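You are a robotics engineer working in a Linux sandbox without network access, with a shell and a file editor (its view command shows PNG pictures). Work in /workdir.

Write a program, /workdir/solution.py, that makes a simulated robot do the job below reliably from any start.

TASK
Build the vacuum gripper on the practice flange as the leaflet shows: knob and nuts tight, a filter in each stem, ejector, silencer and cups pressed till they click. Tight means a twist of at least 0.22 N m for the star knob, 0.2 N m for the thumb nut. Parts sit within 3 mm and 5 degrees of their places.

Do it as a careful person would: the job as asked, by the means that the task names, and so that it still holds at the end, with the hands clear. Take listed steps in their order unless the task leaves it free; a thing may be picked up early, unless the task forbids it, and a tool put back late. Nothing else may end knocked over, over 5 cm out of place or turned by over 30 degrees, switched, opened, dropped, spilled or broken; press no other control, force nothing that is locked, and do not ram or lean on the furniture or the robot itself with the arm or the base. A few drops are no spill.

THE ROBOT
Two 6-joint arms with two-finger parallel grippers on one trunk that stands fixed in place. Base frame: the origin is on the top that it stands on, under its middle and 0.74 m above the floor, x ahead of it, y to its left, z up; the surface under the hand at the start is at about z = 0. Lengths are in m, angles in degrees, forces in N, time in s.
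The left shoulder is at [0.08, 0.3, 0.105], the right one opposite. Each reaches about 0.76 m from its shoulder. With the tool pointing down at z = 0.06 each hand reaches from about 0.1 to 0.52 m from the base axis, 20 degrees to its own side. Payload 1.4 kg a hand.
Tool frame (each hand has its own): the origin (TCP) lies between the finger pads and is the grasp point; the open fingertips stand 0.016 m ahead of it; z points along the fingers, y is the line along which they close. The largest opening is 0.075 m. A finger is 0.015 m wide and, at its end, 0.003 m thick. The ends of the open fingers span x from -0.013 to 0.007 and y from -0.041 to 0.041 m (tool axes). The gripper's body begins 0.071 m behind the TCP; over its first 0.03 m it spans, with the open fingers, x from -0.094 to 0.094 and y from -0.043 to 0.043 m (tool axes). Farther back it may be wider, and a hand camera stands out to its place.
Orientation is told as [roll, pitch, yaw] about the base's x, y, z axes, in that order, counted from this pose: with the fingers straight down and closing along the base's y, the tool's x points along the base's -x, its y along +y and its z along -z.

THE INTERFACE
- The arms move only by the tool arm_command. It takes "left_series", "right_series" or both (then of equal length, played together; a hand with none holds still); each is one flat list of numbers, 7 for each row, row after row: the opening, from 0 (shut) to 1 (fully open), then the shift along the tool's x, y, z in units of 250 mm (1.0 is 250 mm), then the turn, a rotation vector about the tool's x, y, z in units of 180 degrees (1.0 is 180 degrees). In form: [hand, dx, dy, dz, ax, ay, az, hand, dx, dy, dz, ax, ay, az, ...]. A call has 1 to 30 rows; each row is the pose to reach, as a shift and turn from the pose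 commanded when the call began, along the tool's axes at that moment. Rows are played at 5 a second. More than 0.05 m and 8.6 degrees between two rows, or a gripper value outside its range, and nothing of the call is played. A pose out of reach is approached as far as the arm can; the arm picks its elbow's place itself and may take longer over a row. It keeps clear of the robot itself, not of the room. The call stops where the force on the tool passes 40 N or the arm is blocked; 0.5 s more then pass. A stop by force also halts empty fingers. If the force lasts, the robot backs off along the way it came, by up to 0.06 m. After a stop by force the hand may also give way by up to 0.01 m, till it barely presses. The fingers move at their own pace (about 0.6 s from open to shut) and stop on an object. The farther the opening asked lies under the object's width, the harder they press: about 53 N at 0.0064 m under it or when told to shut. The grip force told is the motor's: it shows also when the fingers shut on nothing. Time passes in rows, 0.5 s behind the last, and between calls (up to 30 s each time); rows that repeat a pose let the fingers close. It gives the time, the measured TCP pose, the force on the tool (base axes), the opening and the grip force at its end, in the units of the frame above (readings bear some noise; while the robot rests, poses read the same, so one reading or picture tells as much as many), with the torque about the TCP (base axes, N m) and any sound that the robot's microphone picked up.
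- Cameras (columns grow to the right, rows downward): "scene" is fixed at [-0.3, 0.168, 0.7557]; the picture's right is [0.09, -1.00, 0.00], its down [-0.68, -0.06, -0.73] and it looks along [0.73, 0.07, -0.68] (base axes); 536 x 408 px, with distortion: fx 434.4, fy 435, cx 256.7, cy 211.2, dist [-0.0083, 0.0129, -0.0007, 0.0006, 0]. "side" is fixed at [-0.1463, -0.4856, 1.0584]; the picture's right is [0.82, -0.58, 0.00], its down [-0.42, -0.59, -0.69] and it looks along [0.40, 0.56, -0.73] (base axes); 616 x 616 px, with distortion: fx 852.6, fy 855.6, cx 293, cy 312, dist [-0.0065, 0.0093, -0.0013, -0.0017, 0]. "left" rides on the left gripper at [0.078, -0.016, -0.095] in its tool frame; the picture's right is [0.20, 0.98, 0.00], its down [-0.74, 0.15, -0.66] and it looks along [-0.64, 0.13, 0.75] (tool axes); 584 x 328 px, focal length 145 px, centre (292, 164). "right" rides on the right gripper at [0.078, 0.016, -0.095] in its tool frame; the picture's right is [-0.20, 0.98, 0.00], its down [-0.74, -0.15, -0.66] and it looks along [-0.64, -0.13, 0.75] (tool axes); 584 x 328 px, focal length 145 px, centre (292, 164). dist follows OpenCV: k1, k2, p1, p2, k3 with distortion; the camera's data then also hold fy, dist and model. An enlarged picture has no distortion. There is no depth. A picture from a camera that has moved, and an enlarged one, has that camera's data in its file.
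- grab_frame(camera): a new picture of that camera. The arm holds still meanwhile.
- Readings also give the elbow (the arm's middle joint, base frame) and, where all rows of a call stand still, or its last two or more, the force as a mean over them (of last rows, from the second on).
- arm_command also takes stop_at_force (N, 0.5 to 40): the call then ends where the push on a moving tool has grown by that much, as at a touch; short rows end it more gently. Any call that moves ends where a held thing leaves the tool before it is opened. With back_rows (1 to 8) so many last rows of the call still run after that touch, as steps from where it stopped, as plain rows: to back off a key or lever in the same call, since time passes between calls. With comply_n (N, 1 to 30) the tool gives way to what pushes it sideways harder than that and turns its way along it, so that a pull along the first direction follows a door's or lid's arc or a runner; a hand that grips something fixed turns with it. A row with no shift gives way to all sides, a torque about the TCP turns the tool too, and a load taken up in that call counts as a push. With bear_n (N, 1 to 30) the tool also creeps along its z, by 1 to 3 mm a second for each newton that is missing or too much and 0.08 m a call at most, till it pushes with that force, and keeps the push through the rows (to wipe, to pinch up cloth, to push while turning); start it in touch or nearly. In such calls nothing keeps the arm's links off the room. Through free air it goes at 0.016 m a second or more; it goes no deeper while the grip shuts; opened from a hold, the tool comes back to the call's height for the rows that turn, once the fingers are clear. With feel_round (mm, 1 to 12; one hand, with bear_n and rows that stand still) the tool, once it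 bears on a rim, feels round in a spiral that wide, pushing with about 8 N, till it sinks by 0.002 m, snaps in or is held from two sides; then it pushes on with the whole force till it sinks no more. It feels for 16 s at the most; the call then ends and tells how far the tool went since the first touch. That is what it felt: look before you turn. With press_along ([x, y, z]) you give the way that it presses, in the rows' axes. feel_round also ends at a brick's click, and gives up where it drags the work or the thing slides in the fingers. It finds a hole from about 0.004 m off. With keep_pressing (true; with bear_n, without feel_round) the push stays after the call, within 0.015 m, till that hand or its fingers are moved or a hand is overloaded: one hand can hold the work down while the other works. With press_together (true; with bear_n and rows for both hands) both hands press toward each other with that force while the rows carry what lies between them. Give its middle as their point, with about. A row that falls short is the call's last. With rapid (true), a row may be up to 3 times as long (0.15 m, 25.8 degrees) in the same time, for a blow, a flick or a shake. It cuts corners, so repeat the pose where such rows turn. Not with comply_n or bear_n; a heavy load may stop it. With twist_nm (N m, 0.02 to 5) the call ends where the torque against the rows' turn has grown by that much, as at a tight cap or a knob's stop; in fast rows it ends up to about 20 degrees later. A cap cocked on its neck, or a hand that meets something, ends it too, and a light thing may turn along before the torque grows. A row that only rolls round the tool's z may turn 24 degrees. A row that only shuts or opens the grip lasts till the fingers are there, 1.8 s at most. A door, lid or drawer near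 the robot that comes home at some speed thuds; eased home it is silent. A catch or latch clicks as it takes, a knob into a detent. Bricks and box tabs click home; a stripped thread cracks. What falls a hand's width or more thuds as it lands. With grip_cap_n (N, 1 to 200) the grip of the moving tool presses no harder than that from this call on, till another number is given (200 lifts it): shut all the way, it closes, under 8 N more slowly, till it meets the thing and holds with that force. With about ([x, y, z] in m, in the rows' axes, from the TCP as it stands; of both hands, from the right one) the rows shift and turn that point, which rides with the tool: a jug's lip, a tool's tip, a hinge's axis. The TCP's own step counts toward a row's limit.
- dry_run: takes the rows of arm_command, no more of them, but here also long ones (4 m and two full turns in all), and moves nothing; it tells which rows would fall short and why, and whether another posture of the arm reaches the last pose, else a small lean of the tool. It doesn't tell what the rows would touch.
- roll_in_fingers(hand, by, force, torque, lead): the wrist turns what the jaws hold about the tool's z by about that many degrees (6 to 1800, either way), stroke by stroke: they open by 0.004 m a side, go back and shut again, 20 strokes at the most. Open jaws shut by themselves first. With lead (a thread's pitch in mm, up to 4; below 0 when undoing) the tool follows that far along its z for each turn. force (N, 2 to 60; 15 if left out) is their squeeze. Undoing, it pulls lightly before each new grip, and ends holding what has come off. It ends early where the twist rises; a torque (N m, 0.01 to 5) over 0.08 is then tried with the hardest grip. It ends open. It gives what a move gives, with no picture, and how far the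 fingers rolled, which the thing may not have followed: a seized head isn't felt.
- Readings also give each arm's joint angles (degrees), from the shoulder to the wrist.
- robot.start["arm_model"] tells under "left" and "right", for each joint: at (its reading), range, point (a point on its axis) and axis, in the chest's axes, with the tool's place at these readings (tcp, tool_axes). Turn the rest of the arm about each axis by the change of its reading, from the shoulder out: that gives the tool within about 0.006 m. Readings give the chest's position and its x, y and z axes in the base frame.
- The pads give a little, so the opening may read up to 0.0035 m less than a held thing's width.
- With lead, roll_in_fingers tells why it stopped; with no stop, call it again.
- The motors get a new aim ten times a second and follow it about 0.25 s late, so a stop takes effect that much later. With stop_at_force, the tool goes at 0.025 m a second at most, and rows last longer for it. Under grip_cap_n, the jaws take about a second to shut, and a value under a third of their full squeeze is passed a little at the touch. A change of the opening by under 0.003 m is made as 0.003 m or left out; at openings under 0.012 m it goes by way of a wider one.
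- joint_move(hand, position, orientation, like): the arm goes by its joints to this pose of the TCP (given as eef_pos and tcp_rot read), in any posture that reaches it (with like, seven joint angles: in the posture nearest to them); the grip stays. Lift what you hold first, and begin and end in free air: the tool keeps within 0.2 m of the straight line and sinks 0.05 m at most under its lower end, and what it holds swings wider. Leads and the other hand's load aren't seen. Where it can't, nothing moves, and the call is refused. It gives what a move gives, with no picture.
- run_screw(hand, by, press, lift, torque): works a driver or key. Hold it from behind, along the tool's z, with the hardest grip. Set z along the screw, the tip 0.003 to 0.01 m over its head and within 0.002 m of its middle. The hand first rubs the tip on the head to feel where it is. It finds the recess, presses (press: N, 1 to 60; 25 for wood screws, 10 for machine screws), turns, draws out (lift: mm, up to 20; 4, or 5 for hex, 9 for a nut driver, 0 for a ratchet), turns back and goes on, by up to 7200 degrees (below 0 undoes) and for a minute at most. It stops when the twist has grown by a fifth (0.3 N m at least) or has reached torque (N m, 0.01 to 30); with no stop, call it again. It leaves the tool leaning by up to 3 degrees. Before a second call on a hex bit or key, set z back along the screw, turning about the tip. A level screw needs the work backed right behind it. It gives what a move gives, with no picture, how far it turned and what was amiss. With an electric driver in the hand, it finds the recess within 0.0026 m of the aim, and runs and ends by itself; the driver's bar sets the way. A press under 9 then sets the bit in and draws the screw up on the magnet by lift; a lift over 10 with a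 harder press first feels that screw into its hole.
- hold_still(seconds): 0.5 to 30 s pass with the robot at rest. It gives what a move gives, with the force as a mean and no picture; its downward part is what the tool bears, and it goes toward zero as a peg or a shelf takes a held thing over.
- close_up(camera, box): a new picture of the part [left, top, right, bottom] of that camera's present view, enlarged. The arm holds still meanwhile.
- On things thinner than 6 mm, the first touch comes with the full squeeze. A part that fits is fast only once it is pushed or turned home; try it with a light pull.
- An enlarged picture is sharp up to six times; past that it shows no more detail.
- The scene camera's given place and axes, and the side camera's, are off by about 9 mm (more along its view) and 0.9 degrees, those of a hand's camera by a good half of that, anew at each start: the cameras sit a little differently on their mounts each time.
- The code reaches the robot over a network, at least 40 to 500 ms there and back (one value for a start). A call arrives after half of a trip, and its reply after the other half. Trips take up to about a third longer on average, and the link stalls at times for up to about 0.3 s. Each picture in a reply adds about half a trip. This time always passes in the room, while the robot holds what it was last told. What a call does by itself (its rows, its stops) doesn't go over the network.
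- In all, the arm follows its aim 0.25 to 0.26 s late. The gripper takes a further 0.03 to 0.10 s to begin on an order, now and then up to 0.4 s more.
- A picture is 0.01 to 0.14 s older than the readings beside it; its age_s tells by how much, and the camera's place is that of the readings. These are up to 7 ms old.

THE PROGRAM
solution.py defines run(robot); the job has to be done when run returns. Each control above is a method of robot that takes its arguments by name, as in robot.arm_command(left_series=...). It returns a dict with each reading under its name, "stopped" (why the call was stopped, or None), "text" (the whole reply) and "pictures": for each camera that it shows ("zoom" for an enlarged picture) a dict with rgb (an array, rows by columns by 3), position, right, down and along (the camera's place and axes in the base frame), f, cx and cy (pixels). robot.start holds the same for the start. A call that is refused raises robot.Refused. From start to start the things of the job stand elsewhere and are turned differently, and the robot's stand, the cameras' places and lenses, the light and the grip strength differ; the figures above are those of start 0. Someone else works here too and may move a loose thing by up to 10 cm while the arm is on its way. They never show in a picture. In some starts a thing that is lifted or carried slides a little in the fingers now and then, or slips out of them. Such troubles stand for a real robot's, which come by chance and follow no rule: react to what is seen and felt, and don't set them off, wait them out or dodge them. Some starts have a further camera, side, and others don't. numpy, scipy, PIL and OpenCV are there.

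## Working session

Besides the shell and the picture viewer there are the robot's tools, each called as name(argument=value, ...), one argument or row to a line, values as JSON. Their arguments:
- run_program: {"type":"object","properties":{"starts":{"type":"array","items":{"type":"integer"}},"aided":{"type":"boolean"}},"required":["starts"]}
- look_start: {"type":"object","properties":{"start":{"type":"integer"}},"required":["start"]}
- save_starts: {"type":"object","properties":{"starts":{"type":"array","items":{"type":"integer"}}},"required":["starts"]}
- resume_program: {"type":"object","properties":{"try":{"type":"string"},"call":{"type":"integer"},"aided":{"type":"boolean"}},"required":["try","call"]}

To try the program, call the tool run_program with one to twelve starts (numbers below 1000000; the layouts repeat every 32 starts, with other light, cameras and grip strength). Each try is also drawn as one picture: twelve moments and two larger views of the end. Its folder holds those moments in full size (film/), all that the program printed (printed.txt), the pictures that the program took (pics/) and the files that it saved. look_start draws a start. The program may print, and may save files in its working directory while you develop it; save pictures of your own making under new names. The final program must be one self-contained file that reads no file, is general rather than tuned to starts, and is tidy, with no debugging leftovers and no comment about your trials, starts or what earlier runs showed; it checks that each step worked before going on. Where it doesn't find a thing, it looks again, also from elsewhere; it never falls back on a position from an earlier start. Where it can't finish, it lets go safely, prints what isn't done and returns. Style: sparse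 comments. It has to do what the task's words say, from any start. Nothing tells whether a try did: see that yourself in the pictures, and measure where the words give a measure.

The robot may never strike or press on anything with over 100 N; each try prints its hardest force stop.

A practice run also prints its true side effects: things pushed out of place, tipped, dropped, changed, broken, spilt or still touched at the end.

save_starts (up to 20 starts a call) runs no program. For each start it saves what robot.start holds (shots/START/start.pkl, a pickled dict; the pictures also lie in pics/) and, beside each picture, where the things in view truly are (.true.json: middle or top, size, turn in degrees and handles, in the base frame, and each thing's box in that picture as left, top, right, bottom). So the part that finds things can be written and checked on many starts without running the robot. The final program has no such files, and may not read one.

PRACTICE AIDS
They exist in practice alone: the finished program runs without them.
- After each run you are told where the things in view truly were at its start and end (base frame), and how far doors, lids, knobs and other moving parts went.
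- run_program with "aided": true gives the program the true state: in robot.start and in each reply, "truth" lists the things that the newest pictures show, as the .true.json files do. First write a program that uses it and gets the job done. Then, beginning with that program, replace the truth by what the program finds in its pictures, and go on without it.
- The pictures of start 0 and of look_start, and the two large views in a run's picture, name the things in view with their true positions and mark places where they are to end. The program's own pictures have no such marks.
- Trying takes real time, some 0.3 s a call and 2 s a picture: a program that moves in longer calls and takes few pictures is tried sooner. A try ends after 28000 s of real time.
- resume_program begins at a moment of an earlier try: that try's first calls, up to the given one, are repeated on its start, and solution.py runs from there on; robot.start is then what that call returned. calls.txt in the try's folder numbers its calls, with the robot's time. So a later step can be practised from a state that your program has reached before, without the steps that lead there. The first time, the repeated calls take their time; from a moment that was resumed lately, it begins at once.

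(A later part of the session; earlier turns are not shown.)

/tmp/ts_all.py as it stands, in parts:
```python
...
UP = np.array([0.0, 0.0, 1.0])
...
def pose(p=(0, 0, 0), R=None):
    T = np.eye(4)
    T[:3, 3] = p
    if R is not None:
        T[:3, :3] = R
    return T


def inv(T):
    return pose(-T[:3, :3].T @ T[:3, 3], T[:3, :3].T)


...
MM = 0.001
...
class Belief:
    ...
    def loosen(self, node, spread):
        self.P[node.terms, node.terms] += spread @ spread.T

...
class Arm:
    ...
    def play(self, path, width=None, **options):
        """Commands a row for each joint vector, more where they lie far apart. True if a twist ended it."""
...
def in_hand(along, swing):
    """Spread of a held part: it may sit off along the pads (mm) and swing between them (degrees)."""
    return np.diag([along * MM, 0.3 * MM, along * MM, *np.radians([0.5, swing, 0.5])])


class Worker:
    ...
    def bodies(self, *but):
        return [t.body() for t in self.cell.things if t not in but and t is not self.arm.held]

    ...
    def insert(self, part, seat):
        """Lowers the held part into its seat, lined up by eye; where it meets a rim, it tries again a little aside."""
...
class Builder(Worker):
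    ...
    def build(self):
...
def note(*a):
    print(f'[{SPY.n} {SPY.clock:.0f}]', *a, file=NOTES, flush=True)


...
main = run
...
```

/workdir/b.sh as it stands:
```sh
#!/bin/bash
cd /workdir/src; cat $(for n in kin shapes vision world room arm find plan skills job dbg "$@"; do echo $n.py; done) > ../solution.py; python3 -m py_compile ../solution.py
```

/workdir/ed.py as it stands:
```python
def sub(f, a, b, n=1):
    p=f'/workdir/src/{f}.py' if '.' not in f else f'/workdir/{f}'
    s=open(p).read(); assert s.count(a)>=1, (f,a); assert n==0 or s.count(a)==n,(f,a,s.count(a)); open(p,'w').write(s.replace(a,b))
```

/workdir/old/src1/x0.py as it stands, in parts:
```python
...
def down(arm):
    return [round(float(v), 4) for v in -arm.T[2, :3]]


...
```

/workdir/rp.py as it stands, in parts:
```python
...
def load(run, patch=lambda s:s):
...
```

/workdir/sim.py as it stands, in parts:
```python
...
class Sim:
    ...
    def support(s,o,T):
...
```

View /workdir/v/a.png

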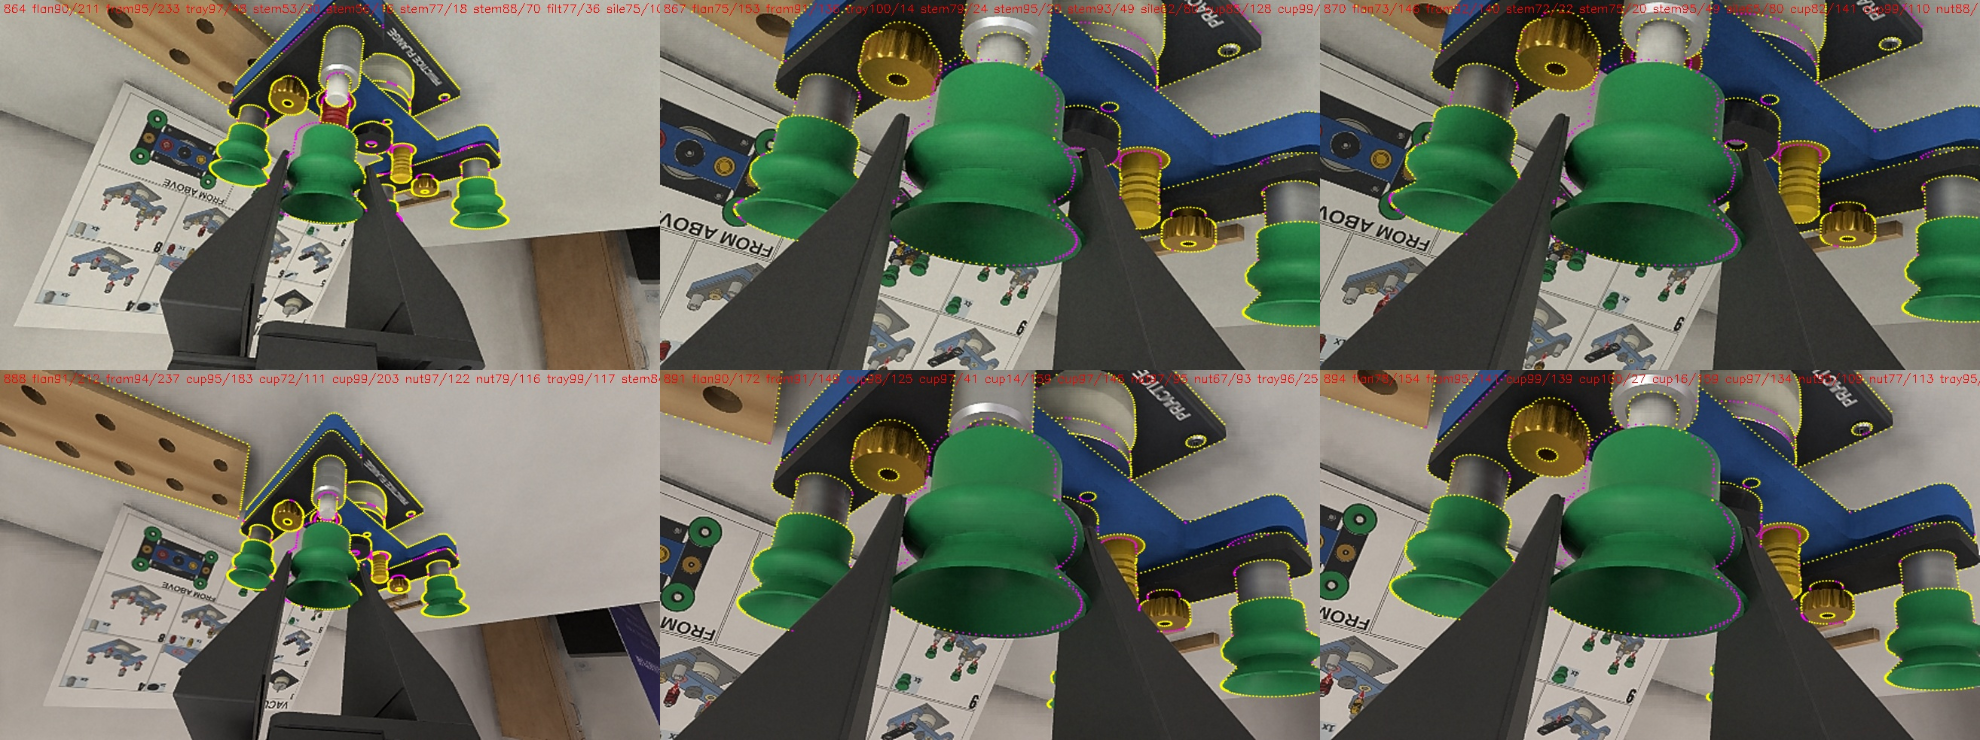

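```bash
cd /workdir; awk '/does not go in/,/\[423/' runs/056_start113/notes.txt | grep -v "candidate\|guess\|patch\|loosened" | cut -c1-200 | head -70; cat calls2.py | head -20; python3 calls2.py 056_start113 352 383 | cut -c1-200
```

```text
[352 608] TROUBLE the stem does not go in
[354 610] route [(0, 7)] cost 4 worst 0.29
[355 612] STOP None stopped in row 5 (left hand): the force on the tool passed its limit at 40 N (the readings are from after the stop); the commanded pose is now the measured one
[355 612] chose left stem [428.9  51.9  13.9] [  -0.2   -0.  -133.5] cost 0.32 tilt 10 stroke 0
[355 612] route [(0, 7)] cost 2 worst 0.08
[357 614]    look left fram100/23 tray81/48 stem17/174 stem72/136 filt97/39 filt8/37 x2 9 
[358 614]    look left stem4/168 x2 0 UNSOUND
[359 614]    look left flan88/142 fram100/136 tray90/103 stem33/170 stem45/135 filt87/40 filt10/39 filt100/36 filt92/38 sile96/53 ejec95/140 keep60/105 x2 2 
[359 614] route [(0, 7)] cost 2 worst 0.00
[361 617]    look left flan85/121 fram92/314 tray37/127 stem78/137 stem25/142 filt5/39 filt23/39 filt0/38 filt0/37 sile4/99 ejec0/145 keep72/115 cup100/54 knob92/38 x2 1 
[361 617] leaflet left 0.34 [ 98. 270.   0.] [0.  0.  0.5]
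[362 617]    look left tray94/125 x2 8 
[363 617]    look left stem75/139 x2 15 
[364 617]    look left filt90/40 x2 19 
[365 617]    look left filt60/35 x2 4 
[366 617]    look left filt92/39 x2 3 
[367 617]    look left filt84/39 x2 2 
[368 617]    look left sile77/98 x2 10 
[369 617]    look left ejec83/141 x2 8 
[370 617]    look left flan100/21 fram98/95 tray99/105 stem65/140 filt95/40 filt63/36 filt92/38 filt92/38 sile100/12 ejec96/52 x2 4 
[372 617] route [(0, 7)] cost 3 worst 0.00
[374 623]    look left flan88/167 fram88/495 tray98/122 stem81/153 stem96/29 filt62/29 filt69/39 filt100/38 sile97/98 ejec95/141 keep67/81 cup100/168 knob92/112 x2 6 
[375 623]    look left stem87/139 x2 0 
[375 623] found stray stem [399.2 102.4  27. ] [179.9  84.6  91.7]
[375 623] TROUBLE the stem was not where it had been
[378 628] chose left stem [390.8   9.5  14. ] [  -0.2    0.1 -134.2] cost 0.32 tilt 22 stroke 0
[378 628] route [(0, 7)] cost 5 worst 0.04
[380 630]    look left tray0/43 stem4/164 filt0/20 filt2/36 filt0/34 ejec15/78 stem3/159 x2 0 UNSOUND
[381 630]    look left stem3/144 x2 0 UNSOUND
[382 630]    look left flan93/49 fram100/78 tray1/126 stem12/165 filt0/30 filt16/36 filt0/39 filt0/38 sile4/97 ejec11/142 cup100/78 stem11/159 x2 1 UNSOUND
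[382 630] route [(0, 7)] cost 2 worst 0.00
[384 633]    look left flan86/112 fram98/118 cup100/79 stem9/159 x2 2 
[384 633] leaflet left 0.40 [ 74. 288.   0.] [ 0.   0.  -0.5]
[385 633]    look left stem4/164 x2 0 UNSOUND
[385 633] gone stem [399.2 102.4  27. ] [179.9  84.6  91.7]
[386 633]    look left tray87/147 x2 4 
[386 633] found tray left [390.1  -7.8  -0.1] [  -0.    -0.  -132.8]
[387 633]    look left fram100/23 cup100/36 tray99/126 stem74/187 filt35/39 filt2/39 filt10/39 filt100/38 sile86/101 ejec95/149 x2 6 
import pickle, sys, numpy as np
np.set_printoptions(precision=1, suppress=True, linewidth=220)
run,a,b=sys.argv[1],int(sys.argv[2]),int(sys.argv[3])
for n,nm,arg,r in pickle.load(open(f'/workdir/runs/{run}/log.pkl','rb')):
    if a<=n<=b:
        h='right' if 'right_series' in arg else 'left'
        s=np.array(arg.get(h+'_series',[])).reshape(-1,7)
        t=[(x['name'],np.round(np.array(x['centre'])*1e3),x.get('tilt')) for x in (r.get('truth') or []) if len(sys.argv)>4 and sys.argv[4] in x['name']] if nm!='arm_command' else ''
        print(n,r.get('clock'),nm,len(s) or '',s[-1,0] if len(s) else '',{k:v for k,v in arg.items() if 'series' not in k},np.array(r.get(h+'_eef_pos',[]))*1e3,'w',r.get(h+'_gripper_width'),'gf',r.get(h+'_gripper_force'),r.get(h+'_wrist_force'),r.get('heard') or '',(r['stopped'] or '')[:60],t)
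352 608.2 arm_command 4 0.0 {} [424.7 155.3 113.9] w 0.0202 gf 55.8 [-2.6, 3.1, 19.1]   
353 609.1 arm_command 2 0.0 {} [424.6 155.3 113.9] w 0.0202 gf 56.0 [-1.3, 2.0, 16.6]   
354 610.3 arm_command 3 0.0 {} [427.4 154.8 114.9] w 0.0202 gf 56.3 [0.0, 1.5, 12.9]   
355 612.2 arm_command 5 0.0 {} [420.3  69.5  48.5] w 0.0176 gf 56.3 [-0.1, 0.5, 0.5]  stopped in row 5 (left hand): the force on the tool passed i 
356 614.0 arm_command 3 0.48 {} [404.   47.4  32.4] w 0.0356 gf 0.1 [-0.8, 0.6, -0.9]   
357 None close_up   {'camera': 'left', 'box': [160, 101, 450, 264]} [] w None gf None None   []
358 None close_up   {'camera': 'left', 'box': [197, 122, 400, 236]} [] w None gf None None   []
359 None close_up   {'camera': 'left', 'box': [0, 0, 584, 328]} [] w None gf None None   []
360 616.6 arm_command 3 1.0 {} [391.5  53.   81.6] w 0.0747 gf 0.1 [0.6, 0.4, 0.4]   
361 None grab_frame   {'camera': 'left'} [] w None gf None None   []
362 None close_up   {'camera': 'left', 'box': [0, 0, 583, 327]} [] w None gf None None   []
363 None close_up   {'camera': 'left', 'box': [176, 87, 327, 172]} [] w None gf None None   []
364 None close_up   {'camera': 'left', 'box': [287, 78, 413, 149]} [] w None gf None None   []
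365 None close_up   {'camera': 'left', 'box': [237, 52, 387, 136]} [] w None gf None None   []
366 None close_up   {'camera': 'left', 'box': [175, 21, 356, 122]} [] w None gf None None   []
367 None close_up   {'camera': 'left', 'box': [106, 0, 295, 107]} [] w None gf None None   []
368 None close_up   {'camera': 'left', 'box': [12, 0, 188, 99]} [] w None gf None None   []
369 None close_up   {'camera': 'left', 'box': [45, 36, 226, 138]} [] w None gf None None   []
370 None close_up   {'camera': 'left', 'box': [151, 28, 473, 209]} [] w None gf None None   []
371 None close_up   {'camera': 'left', 'box': [415, 178, 513, 232]} [] w None gf None None   []
372 None close_up   {'camera': 'left', 'box': [263, 68, 395, 142]} [] w None gf None None   []
373 623.1 arm_command 3 1.0 {} [357.7  88.9  54.7] w 0.0747 gf 0.0 [0.4, 0.7, 0.3]   
374 None grab_frame   {'camera': 'left'} [] w None gf None None   []
375 None close_up   {'camera': 'left', 'box': [239, 134, 356, 200]} [] w None gf None None   []
376 626.2 arm_command 2 1.0 {} [358.   89.3  54.5] w 0.0747 gf 0.1 [0.3, -0.9, 0.4]   
377 627.0 arm_command 1 1.0 {} [358.   89.3  54.4] w 0.0747 gf 0.1 [0.6, 0.2, 0.2]   
378 628.1 arm_command 3 1.0 {} [336.8  92.8  44.4] w 0.0747 gf 0.1 [-2.0, 1.0, 0.8]   
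379 630.1 arm_command 5 0.48 {} [356.6  11.8  36.7] w 0.0358 gf 0.2 [0.7, 0.8, 2.1]   
380 None close_up   {'camera': 'left', 'box': [185, 126, 426, 261]} [] w None gf None None   []
381 None close_up   {'camera': 'left', 'box': [214, 140, 387, 237]} [] w None gf None None   []
382 None close_up   {'camera': 'left', 'box': [0, 0, 584, 328]} [] w None gf None None   []
383 632.7 arm_command 3 1.0 {} [353.5  13.5  79.7] w 0.0749 gf 0.0 [0.8, -1.1, -0.3]   
```

```bash
cd /workdir; cat > /tmp/bs.py <<'E'
import sys,glob,os
sys.argv=['ts.py','056_start113','none']; exec(open('/workdir/ts.py').read())
rows=[]
for r in sorted(glob.glob('/workdir/runs/056_start*')):
    B=[]
    for f in sorted(glob.glob(r+'/ck_*.pkl')):
        b=g['restore'](os.path.basename(r),int(f.split('_')[-1][:-4])); B.append(np.degrees(b.arm.bias))
    B=np.array(B); print(r[-8:],B.min(0),B.max(0))
E
python3 /tmp/bs.py
```

```text
start108 [-0.58 -0.65 -1.22 -0.46 -0.32 -0.99] [0.31 0.64 0.38 0.44 0.22 0.  ]
start109 [-0.17 -0.91 -0.31 -0.45 -0.45 -0.7 ] [0.25 0.13 0.47 0.05 0.27 0.21]
start110 [-0.28 -0.77 -0.57 -1.2  -0.39 -0.77] [0.22 0.15 0.79 0.12 1.1  0.  ]
start111 [-0.13 -0.89 -0.88 -0.58 -0.16 -0.59] [0.17 0.13 0.51 0.17 0.26 0.14]
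start112 [-0.05 -0.82 -0.66 -0.5  -0.31 -0.8 ] [0.21 0.25 0.37 0.18 0.13 0.11]
start113 [-0.01 -0.76 -0.56 -0.77 -0.4  -0.55] [0.06 0.02 0.   0.17 0.44 0.  ]
start114 [-0.2  -0.75 -1.35 -1.13 -0.96 -1.37] [0.63 0.94 0.67 0.45 1.15 0.  ]
start115 [-0.13 -0.63 -0.78 -0.47 -0.3  -0.64] [0.29 0.19 0.55 0.29 0.08 0.  ]
start116 [-0.23 -0.67 -0.77 -0.64 -0.17 -0.98] [0.14 0.19 0.69 0.06 0.3  0.  ]
start117 [-0.13 -0.78 -0.89 -0.79 -0.33 -0.59] [0.18 0.41 0.49 0.48 0.52 0.06]
start118 [-0.22 -0.73 -0.84 -0.86 -0.37 -0.72] [0.16 0.46 0.37 0.44 0.5  0.07]
start119 [-0.16 -0.77 -1.25 -1.33 -0.46 -0.96] [0.43 0.72 0.77 0.51 1.09 0.  ]
```

```bash
cd /workdir; for r in runs/04[4-9]_start* runs/05[0-6]_start*; do n=$(grep -c "took " $r/notes.txt 2>/dev/null); s=$(grep -i "TROUBLE.*\(left the\|leaves\|slipped\|no longer\|stopped (\)" $r/notes.txt 2>/dev/null | cut -c1-110 | tr '\n' ';'); [ -n "$s" ] && echo "$r took=$n $s"; done | cut -c1-420; grep -h "STOP" runs/05[26]*/notes.txt | sed 's/^\[[0-9 ]*\]//; s/row [0-9]*/row N/' | cut -c1-150 | sort | uniq -c | sort -rn
```

```text
runs/048_start10 took=7 [78 104] TROUBLE the arm stopped (row 10 (row 10: the arm would meet the robot's body; short by 0.005 m and 0.;[99 140] TROUBLE the arm stopped (row 11 (row 11: the arm would meet the robot's body; short by 0.003 m and 0.;[120 177] TROUBLE the arm stopped (row 11 (row 11: the arm would meet the robot's body; short by 0.006 m and 0;[141 214] TROUBLE the arm stopped (row 11 (row 11: the arm woul
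runs/048_start19 took=10 [143 247] TROUBLE the arm stopped (stopped in row 9 (left hand): the held thing left the tool; the commanded p;[274 494] TROUBLE the arm stopped (row 1 (row 1: the arm would meet the robot's body; short by 0.011 m and 0.0;
runs/052_start103 took=34 [129 176] TROUBLE the arm stopped (stopped in row 9 (left hand): the held thing left the tool; the commanded p;[293 469] TROUBLE the arm stopped (stopped in row 3 (left hand): the held thing left the tool; the commanded p;[438 661] TROUBLE the arm stopped (stopped in row 4 (left hand): the held thing left the tool; the commanded p;[584 938] TROUBLE the arm stopped (stopped in row 4 (left han
runs/056_start114 took=23 [92 124] TROUBLE the arm stopped (stopped in row 13 (left hand): the held thing left the tool; the commanded p;
runs/056_start116 took=23 [107 145] TROUBLE the arm stopped (stopped in row 8 (left hand): the held thing left the tool; the commanded p;
runs/056_start118 took=24 [832 1551] TROUBLE the arm stopped (row 3 (row 3: the arm would meet the robot's body; short by 0.008 m and 0.;[842 1566] TROUBLE the arm stopped (row 1 (row 1: the arm would meet the robot's body; short by 0.007 m and 0.;
     67  STOP None stopped in row N (left hand): the torque grew by the amount asked; the commanded pose is now the measured one
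      7  STOP None stopped in row N (left hand): the held thing left the tool; the commanded pose is now the measured one
      3  STOP None stopped in row N (right hand): the torque grew by the amount asked; the commanded pose is now the measured one
      1  STOP None stopped in row N (left hand): the force on the tool passed its limit at 40 N (the readings are from after the stop); the commanded pose is 
```

```bash
cd /workdir; for r in runs/052_start103 runs/056_start114 runs/056_start116 runs/048_start19; do echo == $r; grep "took \|TROUBLE\|found stray\|=====" $r/notes.txt | cut -c1-75 | awk '/TROUBLE/{print prev; print} {if($0~/took/)prev=$0}' ; done; grep -c "took" runs/05[26]*/notes.txt | tr '\n' ' '; grep -h "took" runs/05[26]*/notes.txt | awk '{print $4}' | sort | uniq -c
```

```text
== runs/052_start103
[123 166] took filter 0.0106 [ 6.5  0.  33. ] [165.6   7.6 -62.7]
[129 176] TROUBLE the arm stopped (stopped in row 9 (left hand): the held t
[289 464] took stem 0.0206 [ 6.6 -0.  32.7] [164.6   5.4 -71.2]
[293 469] TROUBLE the arm stopped (stopped in row 3 (left hand): the held t
[436 658] took nut 0.0245 [ 2.7  0.  22.2] [-172.6  -14.3  152.3]
[438 661] TROUBLE the arm stopped (stopped in row 4 (left hand): the held t
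[582 934] took nut 0.0246 [ 1.8 -0.  19. ] [-164.7   -4.1  104.7]
[584 938] TROUBLE the arm stopped (stopped in row 4 (left hand): the held t
[601 986] took nut 0.0246 [-0.3 -0.  -0.5] [ -0.    0.  -79.1]
[602 988] TROUBLE the nut left the fingers
[1038 1781] took cup 0.0357 [ 4.5  0.  26.2] [-171.1  -13.3  145.8]
[1042 1787] TROUBLE the arm stopped (stopped in row 6 (left hand): the held
== runs/056_start114
[88 117] took keeper 0.0328 [ 4.5  0.  17.7] [-146.8    0.    90. ]
[92 124] TROUBLE the arm stopped (stopped in row 13 (left hand): the held t
[120 169] took frame 0.0479 [ 7.6  0.  20. ] [180.   45.1  -0. ]
[150 218] TROUBLE the fingers missed the knob
[120 169] took frame 0.0479 [ 7.6  0.  20. ] [180.   45.1  -0. ]
[162 228] TROUBLE the knob was not where it had been
== runs/056_start116
[103 140] took frame 0.0479 [ 4.3  0.  19. ] [180.   28.3   0. ]
[107 145] TROUBLE the arm stopped (stopped in row 8 (left hand): the held t
== runs/048_start19
[46 58] took silencer 0.0164 [-14.5   0.   20. ] [179.6 -48.2   0.5]
[70 96] TROUBLE the cup was not where it had been
[139 241] took filter 0.0102 [ 5.5 -0.  31. ] [ 169.6  -12.  -138.6]
[143 247] TROUBLE the arm stopped (stopped in row 9 (left hand): the held t
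[250 451] took filter 0.0105 [-13.9   0.    7.8] [  8.3 -88.5 171.7]
[274 494] TROUBLE the arm stopped (row 1 (row 1: the arm would meet the rob
runs/052_start100/notes.txt:23 runs/052_start101/notes.txt:12 runs/052_start102/notes.txt:23 runs/052_start103/notes.txt:34 runs/052_start104/notes.txt:24 runs/052_start105/notes.txt:23 runs/052_start106/notes.txt:21 runs/052_start107/notes.txt:23 runs/052_start96/notes.txt:23 runs/052_start97/notes.txt:25 runs/052_start98/notes.txt:23 runs/052_start99/notes.txt:23 runs/056_start108/notes.txt:25 runs/056_start109/notes.txt:22 runs/056_start110/notes.txt:22 runs/056_start111/notes.txt:24 runs/056_start112/notes.txt:22 runs/056_start113/notes.txt:7 runs/056_start114/notes.txt:23 runs/056_start115/notes.txt:24 runs/056_start116/notes.txt:23 runs/056_start117/notes.txt:23 runs/056_start118/notes.txt:24 runs/056_start119/notes.txt:24     105 cup
     24 ejector
     93 filter
     25 frame
     84 keeper
     29 knob
     59 nut
     25 silencer
     96 stem
```

```bash
cd /workdir; python3 - <<'E'
import sys; sys.path.insert(0,'/workdir')
from ed import sub
sub('arm','''            before = self.belief.P.copy()
            self.belief.loosen(suspect, play)
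            other = self.fit(view, things)
''','''            before = self.belief.P.copy(), suspect.local
            self.belief.loosen(suspect, play)
            if isinstance(suspect.parent, Tool):
                suspect.local = self.slid(view, suspect)
            other = self.fit(view, things)
''')
sub('arm','''                self.belief.P = before
''','''                self.belief.P, suspect.local = before
''')
sub('arm','''    def match(self, view, suspect=None''','''    def slid(self, view, part):
        """Where in the hand a part shows best, of the places to which it may have slid down."""
        tool, start, found = part.parent.T, part.T, []
        for drop in SLIDES:
            part.local = pose([1, 0, 1] * (tool[:3, :3].T @ UP) * -drop) @ inv(tool) @ start
            fit = self.fit(view, [part])
            found.append((fit.support[0] * min(fit.count[0], 60) / 60 - 4 * drop, drop, inv(tool) @ fit.bodies[0].T))
        note('   slid', np.array([f[0] for f in found]))
        return max(found)[2]

    def match(self, view, suspect=None''')
sub('arm','''PRESSES = (19''','''MOST_BIAS = math.radians(1.3)
SLIDES = np.array([0, 5, 10, 15, 20]) * MM
PRESSES = (19''')
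sub('arm','''            miss = 0.7 * np.clip(q - self.tool.q, -0.03, 0.03)
''','''            miss = np.clip(self.bias + 0.7 * (q - self.tool.q), -MOST_BIAS, MOST_BIAS) - self.bias
''')
sub('skills','''def in_hand(along, swing):
    """Spread of a held part: it may sit off along the pads (mm) and swing between them (degrees)."""
    return np.diag([along * MM, 0.3 * MM, along * MM, *np.radians([0.5, swing, 0.5])])''','''def in_hand(along, across, swing):
    """Spread of a held part: it may sit off along and across the pads (mm) and swing between them (degrees)."""
    return np.diag([along * MM, across * MM, along * MM, *np.radians([0.5, swing, 0.5])])''')
sub('skills','in_hand(3, 5)','in_hand(3, 1, 5)')
sub('skills','in_hand(1.2, 1.5)','in_hand(1.2, 0.3, 1.5)')
E
cat > sl2.py <<'E'
"""Replays logged looks at held parts with the current source."""
import sys, numpy as np
sys.path.insert(0,'/workdir')
import rp
src=''.join(open(f'/workdir/src/{n}.py').read() for n in 'kin shapes vision world room arm find plan skills job dbg'.split())
for arg in sys.argv[1:]:
    run,n=arg.split(':'); n=int(n)
    g,LOG,cks=rp.load(run,lambda s:src)
    ck=max(c for c in cks if c<n)
    b=g['restore'](run,ck)
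    if not hasattr(b,'main'):
        b.main=b.arm; b.helper=[a for a in b.cell.arms if a is not b.arm][0]; b.helper.parked=True; b.main.parked=False
    W=g['Worker']; old=W.look
    def look(self,part,*a,**k):
        held=part is self.arm.held; A=part.local.copy()
        s=old(self,part,*a,**k)
        if held and n-6<=g['SPY'].n<=n+7:
            d=g['gap'](A,part.local)
            print(run,g['SPY'].n,part.kind,'%.2f'%(s or 0),np.round(d[:3]*1e3,1),np.round(np.degrees(d[3:]),1))
        if g['SPY'].n>n+7: raise rp.End
        return s
    W.look=look
    try: b.build()
    except rp.End: pass
    print(''.join(l for l in open('notes.txt') if 'slid' in l and n-6<=int(l[1:].split()[0])<=n+7),end='')
E
(python3 sl2.py 056_start113:255 052_start98:867 056_start114:891 056_start108:885 > /tmp/a.txt 2>&1 &); python3 sl2.py 056_start116:851 052_start99:655 056_start115:293 056_start116:296 052_start100:499; sleep 3; cat /tmp/a.txt
```

```text
056_start116 846 cup 0.88 [-0.1 -1.1  0.7] [-0.6  0.4  0.3]
056_start116 848 cup 0.68 [-0. -0. -0.] [-0. -0.  0.]
056_start116 851 cup 0.85 [ 0.5  1.4 -1.1] [ 0.5  0.1 -0.3]
[848 1388]    slid [ 0.6   0.56  0.57  0.34 -0.06]
[851 1394]    slid [ 0.86  0.84  0.77  0.5  -0.08]
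052_start99 655 cup 0.11 [0. 0. 0.] [0. 0. 0.]
052_start99 657 cup 0.78 [-6.1  1.5  5.4] [ 0.2 -0.8 -0.1]
052_start99 659 cup 0.85 [ 5.  -1.4 -5.6] [ 0.   0.2 -0. ]
052_start99 661 cup 0.85 [ 0. -0. -0.] [-0. -0. -0.]
[655 1076]    slid [0.51 0.48 0.37 0.42 0.29]
[657 1079]    slid [0.74 0.75 0.73 0.69 0.48]
[659 1081]    slid [ 0.86  0.8   0.64  0.36 -0.07]
056_start115 291 stem 0.80 [-0.4 -0.1  0. ] [ 0.3 -0.1 -0.1]
056_start115 293 stem 0.88 [1.  0.4 4.2] [-0.6  0.6  0.2]
056_start115 295 stem 0.76 [ 0.2 -0.  -0.3] [-0.  -0.8  0. ]
056_start115 298 stem 0.75 [ 0. -0.  0.] [ 0.  0. -0.]
[293 494]    slid [0.88 0.86 0.85 0.82 0.78]
[295 495]    slid [0.76 0.75 0.75 0.26 0.07]
[298 502]    slid [0.76 0.75 0.74 0.21 0.07]
056_start116 296 stem 0.80 [ 3.5  0.2 12.6] [-0.2  0.7  0.1]
056_start116 298 stem 0.82 [-0.  0.  0.] [ 0.  0. -0.]
056_start116 301 stem 0.75 [ 0. -0. -0.] [ 0. -0. -0.]
056_start116 303 stem 0.79 [-0. -0.  0.] [ 0. -0.  0.]
[296 484]    slid [0.83 0.79 0.78 0.76 0.71]
[301 490]    slid [0.74 0.72 0.69 0.39 0.32]
[303 493]    slid [0.75 0.74 0.73 0.47 0.23]
052_start100 499 nut 0.85 [1.  0.  7.5] [ 0.   0.6 -0. ]
052_start100 501 nut 0.98 [-0.  0.  0.] [ 0.  0. -0.]
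052_start100 504 nut 0.83 [ 0. -0. -0.] [ 0.   0.1 -0. ]
[499 839]    slid [0.82 0.84 0.81 0.78 0.74]
```

```bash
cd /workdir; sleep 5; cat /tmp/a.txt; rm -f v/*.png; python3 - <<'E'
import cv2,numpy as np
fs=['052_start99/fits/0655','052_start99/fits/0657','052_start99/fits/0659']
ims=[cv2.resize(cv2.imread('runs/'+f+'_0.jpg'),(660,370)) for f in fs]
cv2.imwrite('v/a.png',np.hstack(ims))
E
```

```text
056_start113 253 stem 0.68 [ 0.2  0.  -0.4] [ 0.2  0.1 -0.1]
056_start113 255 stem 0.86 [ 3.7 -0.1 17. ] [-0.1 -0.2  0. ]
056_start113 258 stem 0.90 [ 0.7 -0.  -0.3] [ 0.   0.7 -0. ]
056_start113 261 stem 0.91 [-0. -0.  0.] [ 0.  0. -0.]
diverged 266 close_up arm_command
[253 421]    slid [ 0.68  0.66  0.63  0.39 -0.04]
[255 423]    slid [0.84 0.82 0.83 0.81 0.78]
052_start98 862 cup 0.83 [-0.8 -1.2  1.1] [-0.6  0.5  0.3]
052_start98 864 cup 0.72 [-0. -0.  0.] [-0. -0.  0.]
052_start98 867 cup 0.83 [ 0.2  1.5 -0.6] [ 0.5  0.1 -0.3]
052_start98 870 cup 0.80 [ 0.  0. -0.] [-0. -0.  0.]
[864 1447]    slid [0.63 0.63 0.51 0.36 0.2 ]
[867 1453]    slid [ 0.84  0.81  0.8   0.5  -0.07]
056_start114 886 cup 0.92 [ 0.2 -0.9  1.1] [-0.5  0.   0.3]
056_start114 888 cup 0.72 [-0. -0.  0.] [-0. -0.  0.]
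056_start114 891 cup 0.87 [ 0.7  1.1 -1.4] [ 0.7  0.4 -0.4]
056_start114 894 cup 0.88 [-0.  0.  0.] [-0.  0.  0.]
[888 1531]    slid [0.72 0.7  0.67 0.47 0.23]
[891 1538]    slid [ 0.82  0.85  0.81  0.49 -0.07]
056_start108 883 cup 0.00 [0. 0. 0.] [0. 0. 0.]
056_start108 885 cup 0.71 [-0.2 -1.2  1.9] [-0.9  1.1  0.6]
056_start108 888 cup 0.79 [ 0.5  1.8 -1.2] [ 0.4  0.  -0.2]
056_start108 891 cup 0.82 [-0.   0.   0.1] [ 0.  -0.1 -0. ]
[885 1635]    slid [ 0.5   0.58  0.61  0.46 -0.08]
[888 1641]    slid [ 0.8   0.75  0.73 -0.05 -0.08]
```

View /workdir/v/a.png

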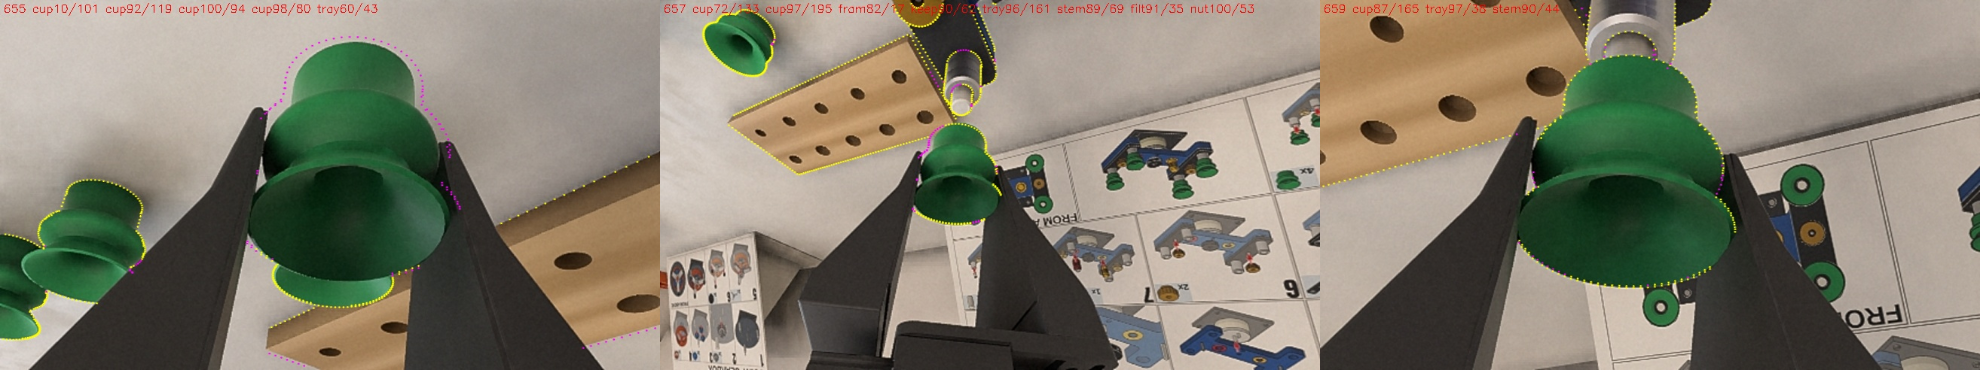

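```bash
cd /workdir; awk '/^\[409 /,/^\[447 /' runs/056_start113/notes.txt | grep -v "candidate\|guess\|patch\|loosened" | cut -c1-200 | head -40; tail -30 runs/056_start113/printed.txt | cut -c1-200; rm -f v/*.png; python3 - <<'E'
import cv2,numpy as np
fs=['056_start113/fits/0418','056_start113/fits/0421','056_start113/fits/0423']
ims=[cv2.resize(cv2.imread('runs/'+f+'_0.jpg'),(660,370)) for f in fs]
cv2.imwrite('v/a.png',np.hstack(ims))
E
```

```text
[409 651]    look left stem81/145 x2 0 
[409 651] found stray stem [438.8 -13.3  27.6] [-180.    85.2  107.1]
[409 651] TROUBLE the stem was not where it had been
[412 656] route [(0, 7)] cost 6 worst 0.00
[415 680] route [(0, 7)] cost 14 worst 0.00
[418 686]    look right fing78/192 fing56/144 x2 5 
[420 687]    look right fing66/172 fing51/103 x2 8 
[421 687]    look right flan85/189 fram85/500 stem45/156 stem59/154 cup100/136 knob81/116 nut81/130 keep76/250 x2 10 
[421 687] route [(0, 7)] cost 7 worst 0.00
[423 689]    look right flan85/218 fram79/500 stem62/156 cup97/201 knob62/115 keep77/240 tray16/93 stem2/171 filt0/37 filt0/28 filt9/31 stem18/164 x2 2 
[423 689] TROUBLE no stem can be brought to its place
[426 708] route [(0, 7)] cost 5 worst 0.00
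[429 715] route [(0, 7)] cost 6 worst 0.00
[432 718]    look left fing83/106 fing86/121 x2 9 
[434 719]    look left fing70/81 fing79/124 x2 4 
[435 719]    look left flan92/172 fram97/402 cup97/147 keep92/221 tray32/52 filt0/34 x2 2 
[435 719] route [(0, 7)] cost 2 worst 0.00
[438 740] route [(0, 7)] cost 11 worst 0.00
[441 744]    look right fing76/189 fing77/152 x2 4 
[443 745]    look right fing72/172 fing73/99 x2 3 
[444 745]    look right flan86/188 fram90/453 stem45/124 stem67/157 cup100/180 knob90/80 nut100/127 keep76/250 tray57/26 filt5/19 x2 1 
[444 745] route [(0, 7)] cost 7 worst 0.00
[446 748]    look right flan85/217 fram80/500 stem66/156 cup97/200 knob63/114 keep77/239 tray22/77 stem5/172 filt0/39 filt0/27 filt21/33 stem24/166 x2 1 
[446 748] TROUBLE no stem can be brought to its place
[449 766] route [(0, 7)] cost 5 worst 0.00
[452 773] route [(0, 7)] cost 6 worst 0.00
[455 776]    look left fing82/105 fing85/120 x2 6 
[457 777]    look left fing69/78 fing64/132 x2 3 
[458 777]    look left flan93/187 fram98/385 cup98/161 keep91/218 tray29/55 filt0/34 x2 1 
[458 777] route [(0, 7)] cost 2 worst 0.00
[461 800] route [(0, 7)] cost 11 worst 0.00
[464 804]    look right fing72/189 fing76/147 x2 2 
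[466 805]    look right fing70/171 fing75/95 x2 2 
[467 805]    look right flan87/188 fram90/453 stem44/117 stem63/157 cup100/179 knob88/78 nut99/127 keep78/250 tray62/27 filt0/22 x2 1 
[467 805] route [(0, 7)] cost 7 worst 0.00
[469 808]    look right flan85/217 fram82/500 stem67/156 cup97/201 knob62/115 keep77/239 tray27/66 stem7/171 filt0/39 filt3/27 filt27/33 stem23/171 x2 1 
[469 808] TROUBLE no stem can be brought to its place
[472 828] route [(0, 7)] cost 5 worst 0.00
[475 835] route [(0, 7)] cost 6 worst 0.00
[478 838]    look left fing81/95 fing84/123 x2 5 
frame: the keeper has shifted
stem: the stem does not go in
stem: the stem was not where it had been
stem: the stem was not where it had been
stem: the stem was not where it had been
stem: no stem can be brought to its place
stem: no stem can be brought to its place
stem: no stem can be brought to its place
stem: no stem can be brought to its place
Giving up: the stem could not be fitted. Not fitted: stem, stem, keeper, keeper, nut, nut, silencer, ejector, filter, filter, filter, filter, cup, cup, cup, cup.
calls 496 real 1263 cpu 188
```

View /workdir/v/a.png

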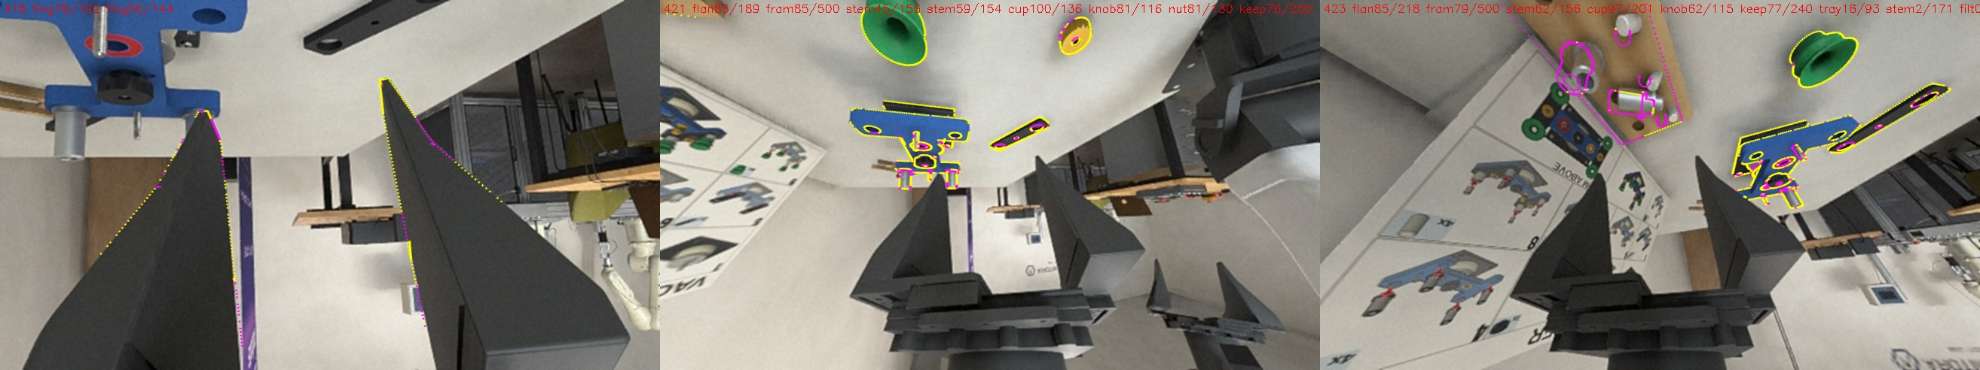

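```bash
cd /workdir; python3 - <<'E'
import sys; sys.path.insert(0,'/workdir')
from ed import sub
sub('job','''        part, arm.held = arm.held, None
        arm.play([arm.aim] * 2)
''','''        part, arm.held = arm.held, None
        arm.aim, arm.bias = arm.aim + arm.bias, np.zeros(6)
        arm.play([arm.aim] * 2)
''')
E
./b.sh; python3 sim.py mock 0 2>&1 | tail -3; python3 sim.py mock slide 4 2>&1 | tail -3
```

```text
The gripper is built.
calls 726 real 28 cpu 28
0: sim 1239s pics 182 aside 3 drags 2 troubles 0 BAD [] ['[457] touch finger nut -0.5  None', '[463] touch finger nut -0.5  None', '[467] touch finger nut -0.5  None', '[471] touch finger nut -0.5  None', '[475] touch finger nut -0.5  None', '[481] touch finger nut -0.5  None', '[487] touch finger nut -0.5  None', '[491] touch finger nut -0.5  None']
The gripper is built.
calls 716 real 26 cpu 27
4: sim 1219s pics 184 aside 3 drags 1 troubles 0 BAD [] ['[64] (slide) cup', '[79] (slide) frame', '[103] (slide) knob', '[304] (slide) keeper', '[325] (slide) nut', '[425] (slide) nut']
```

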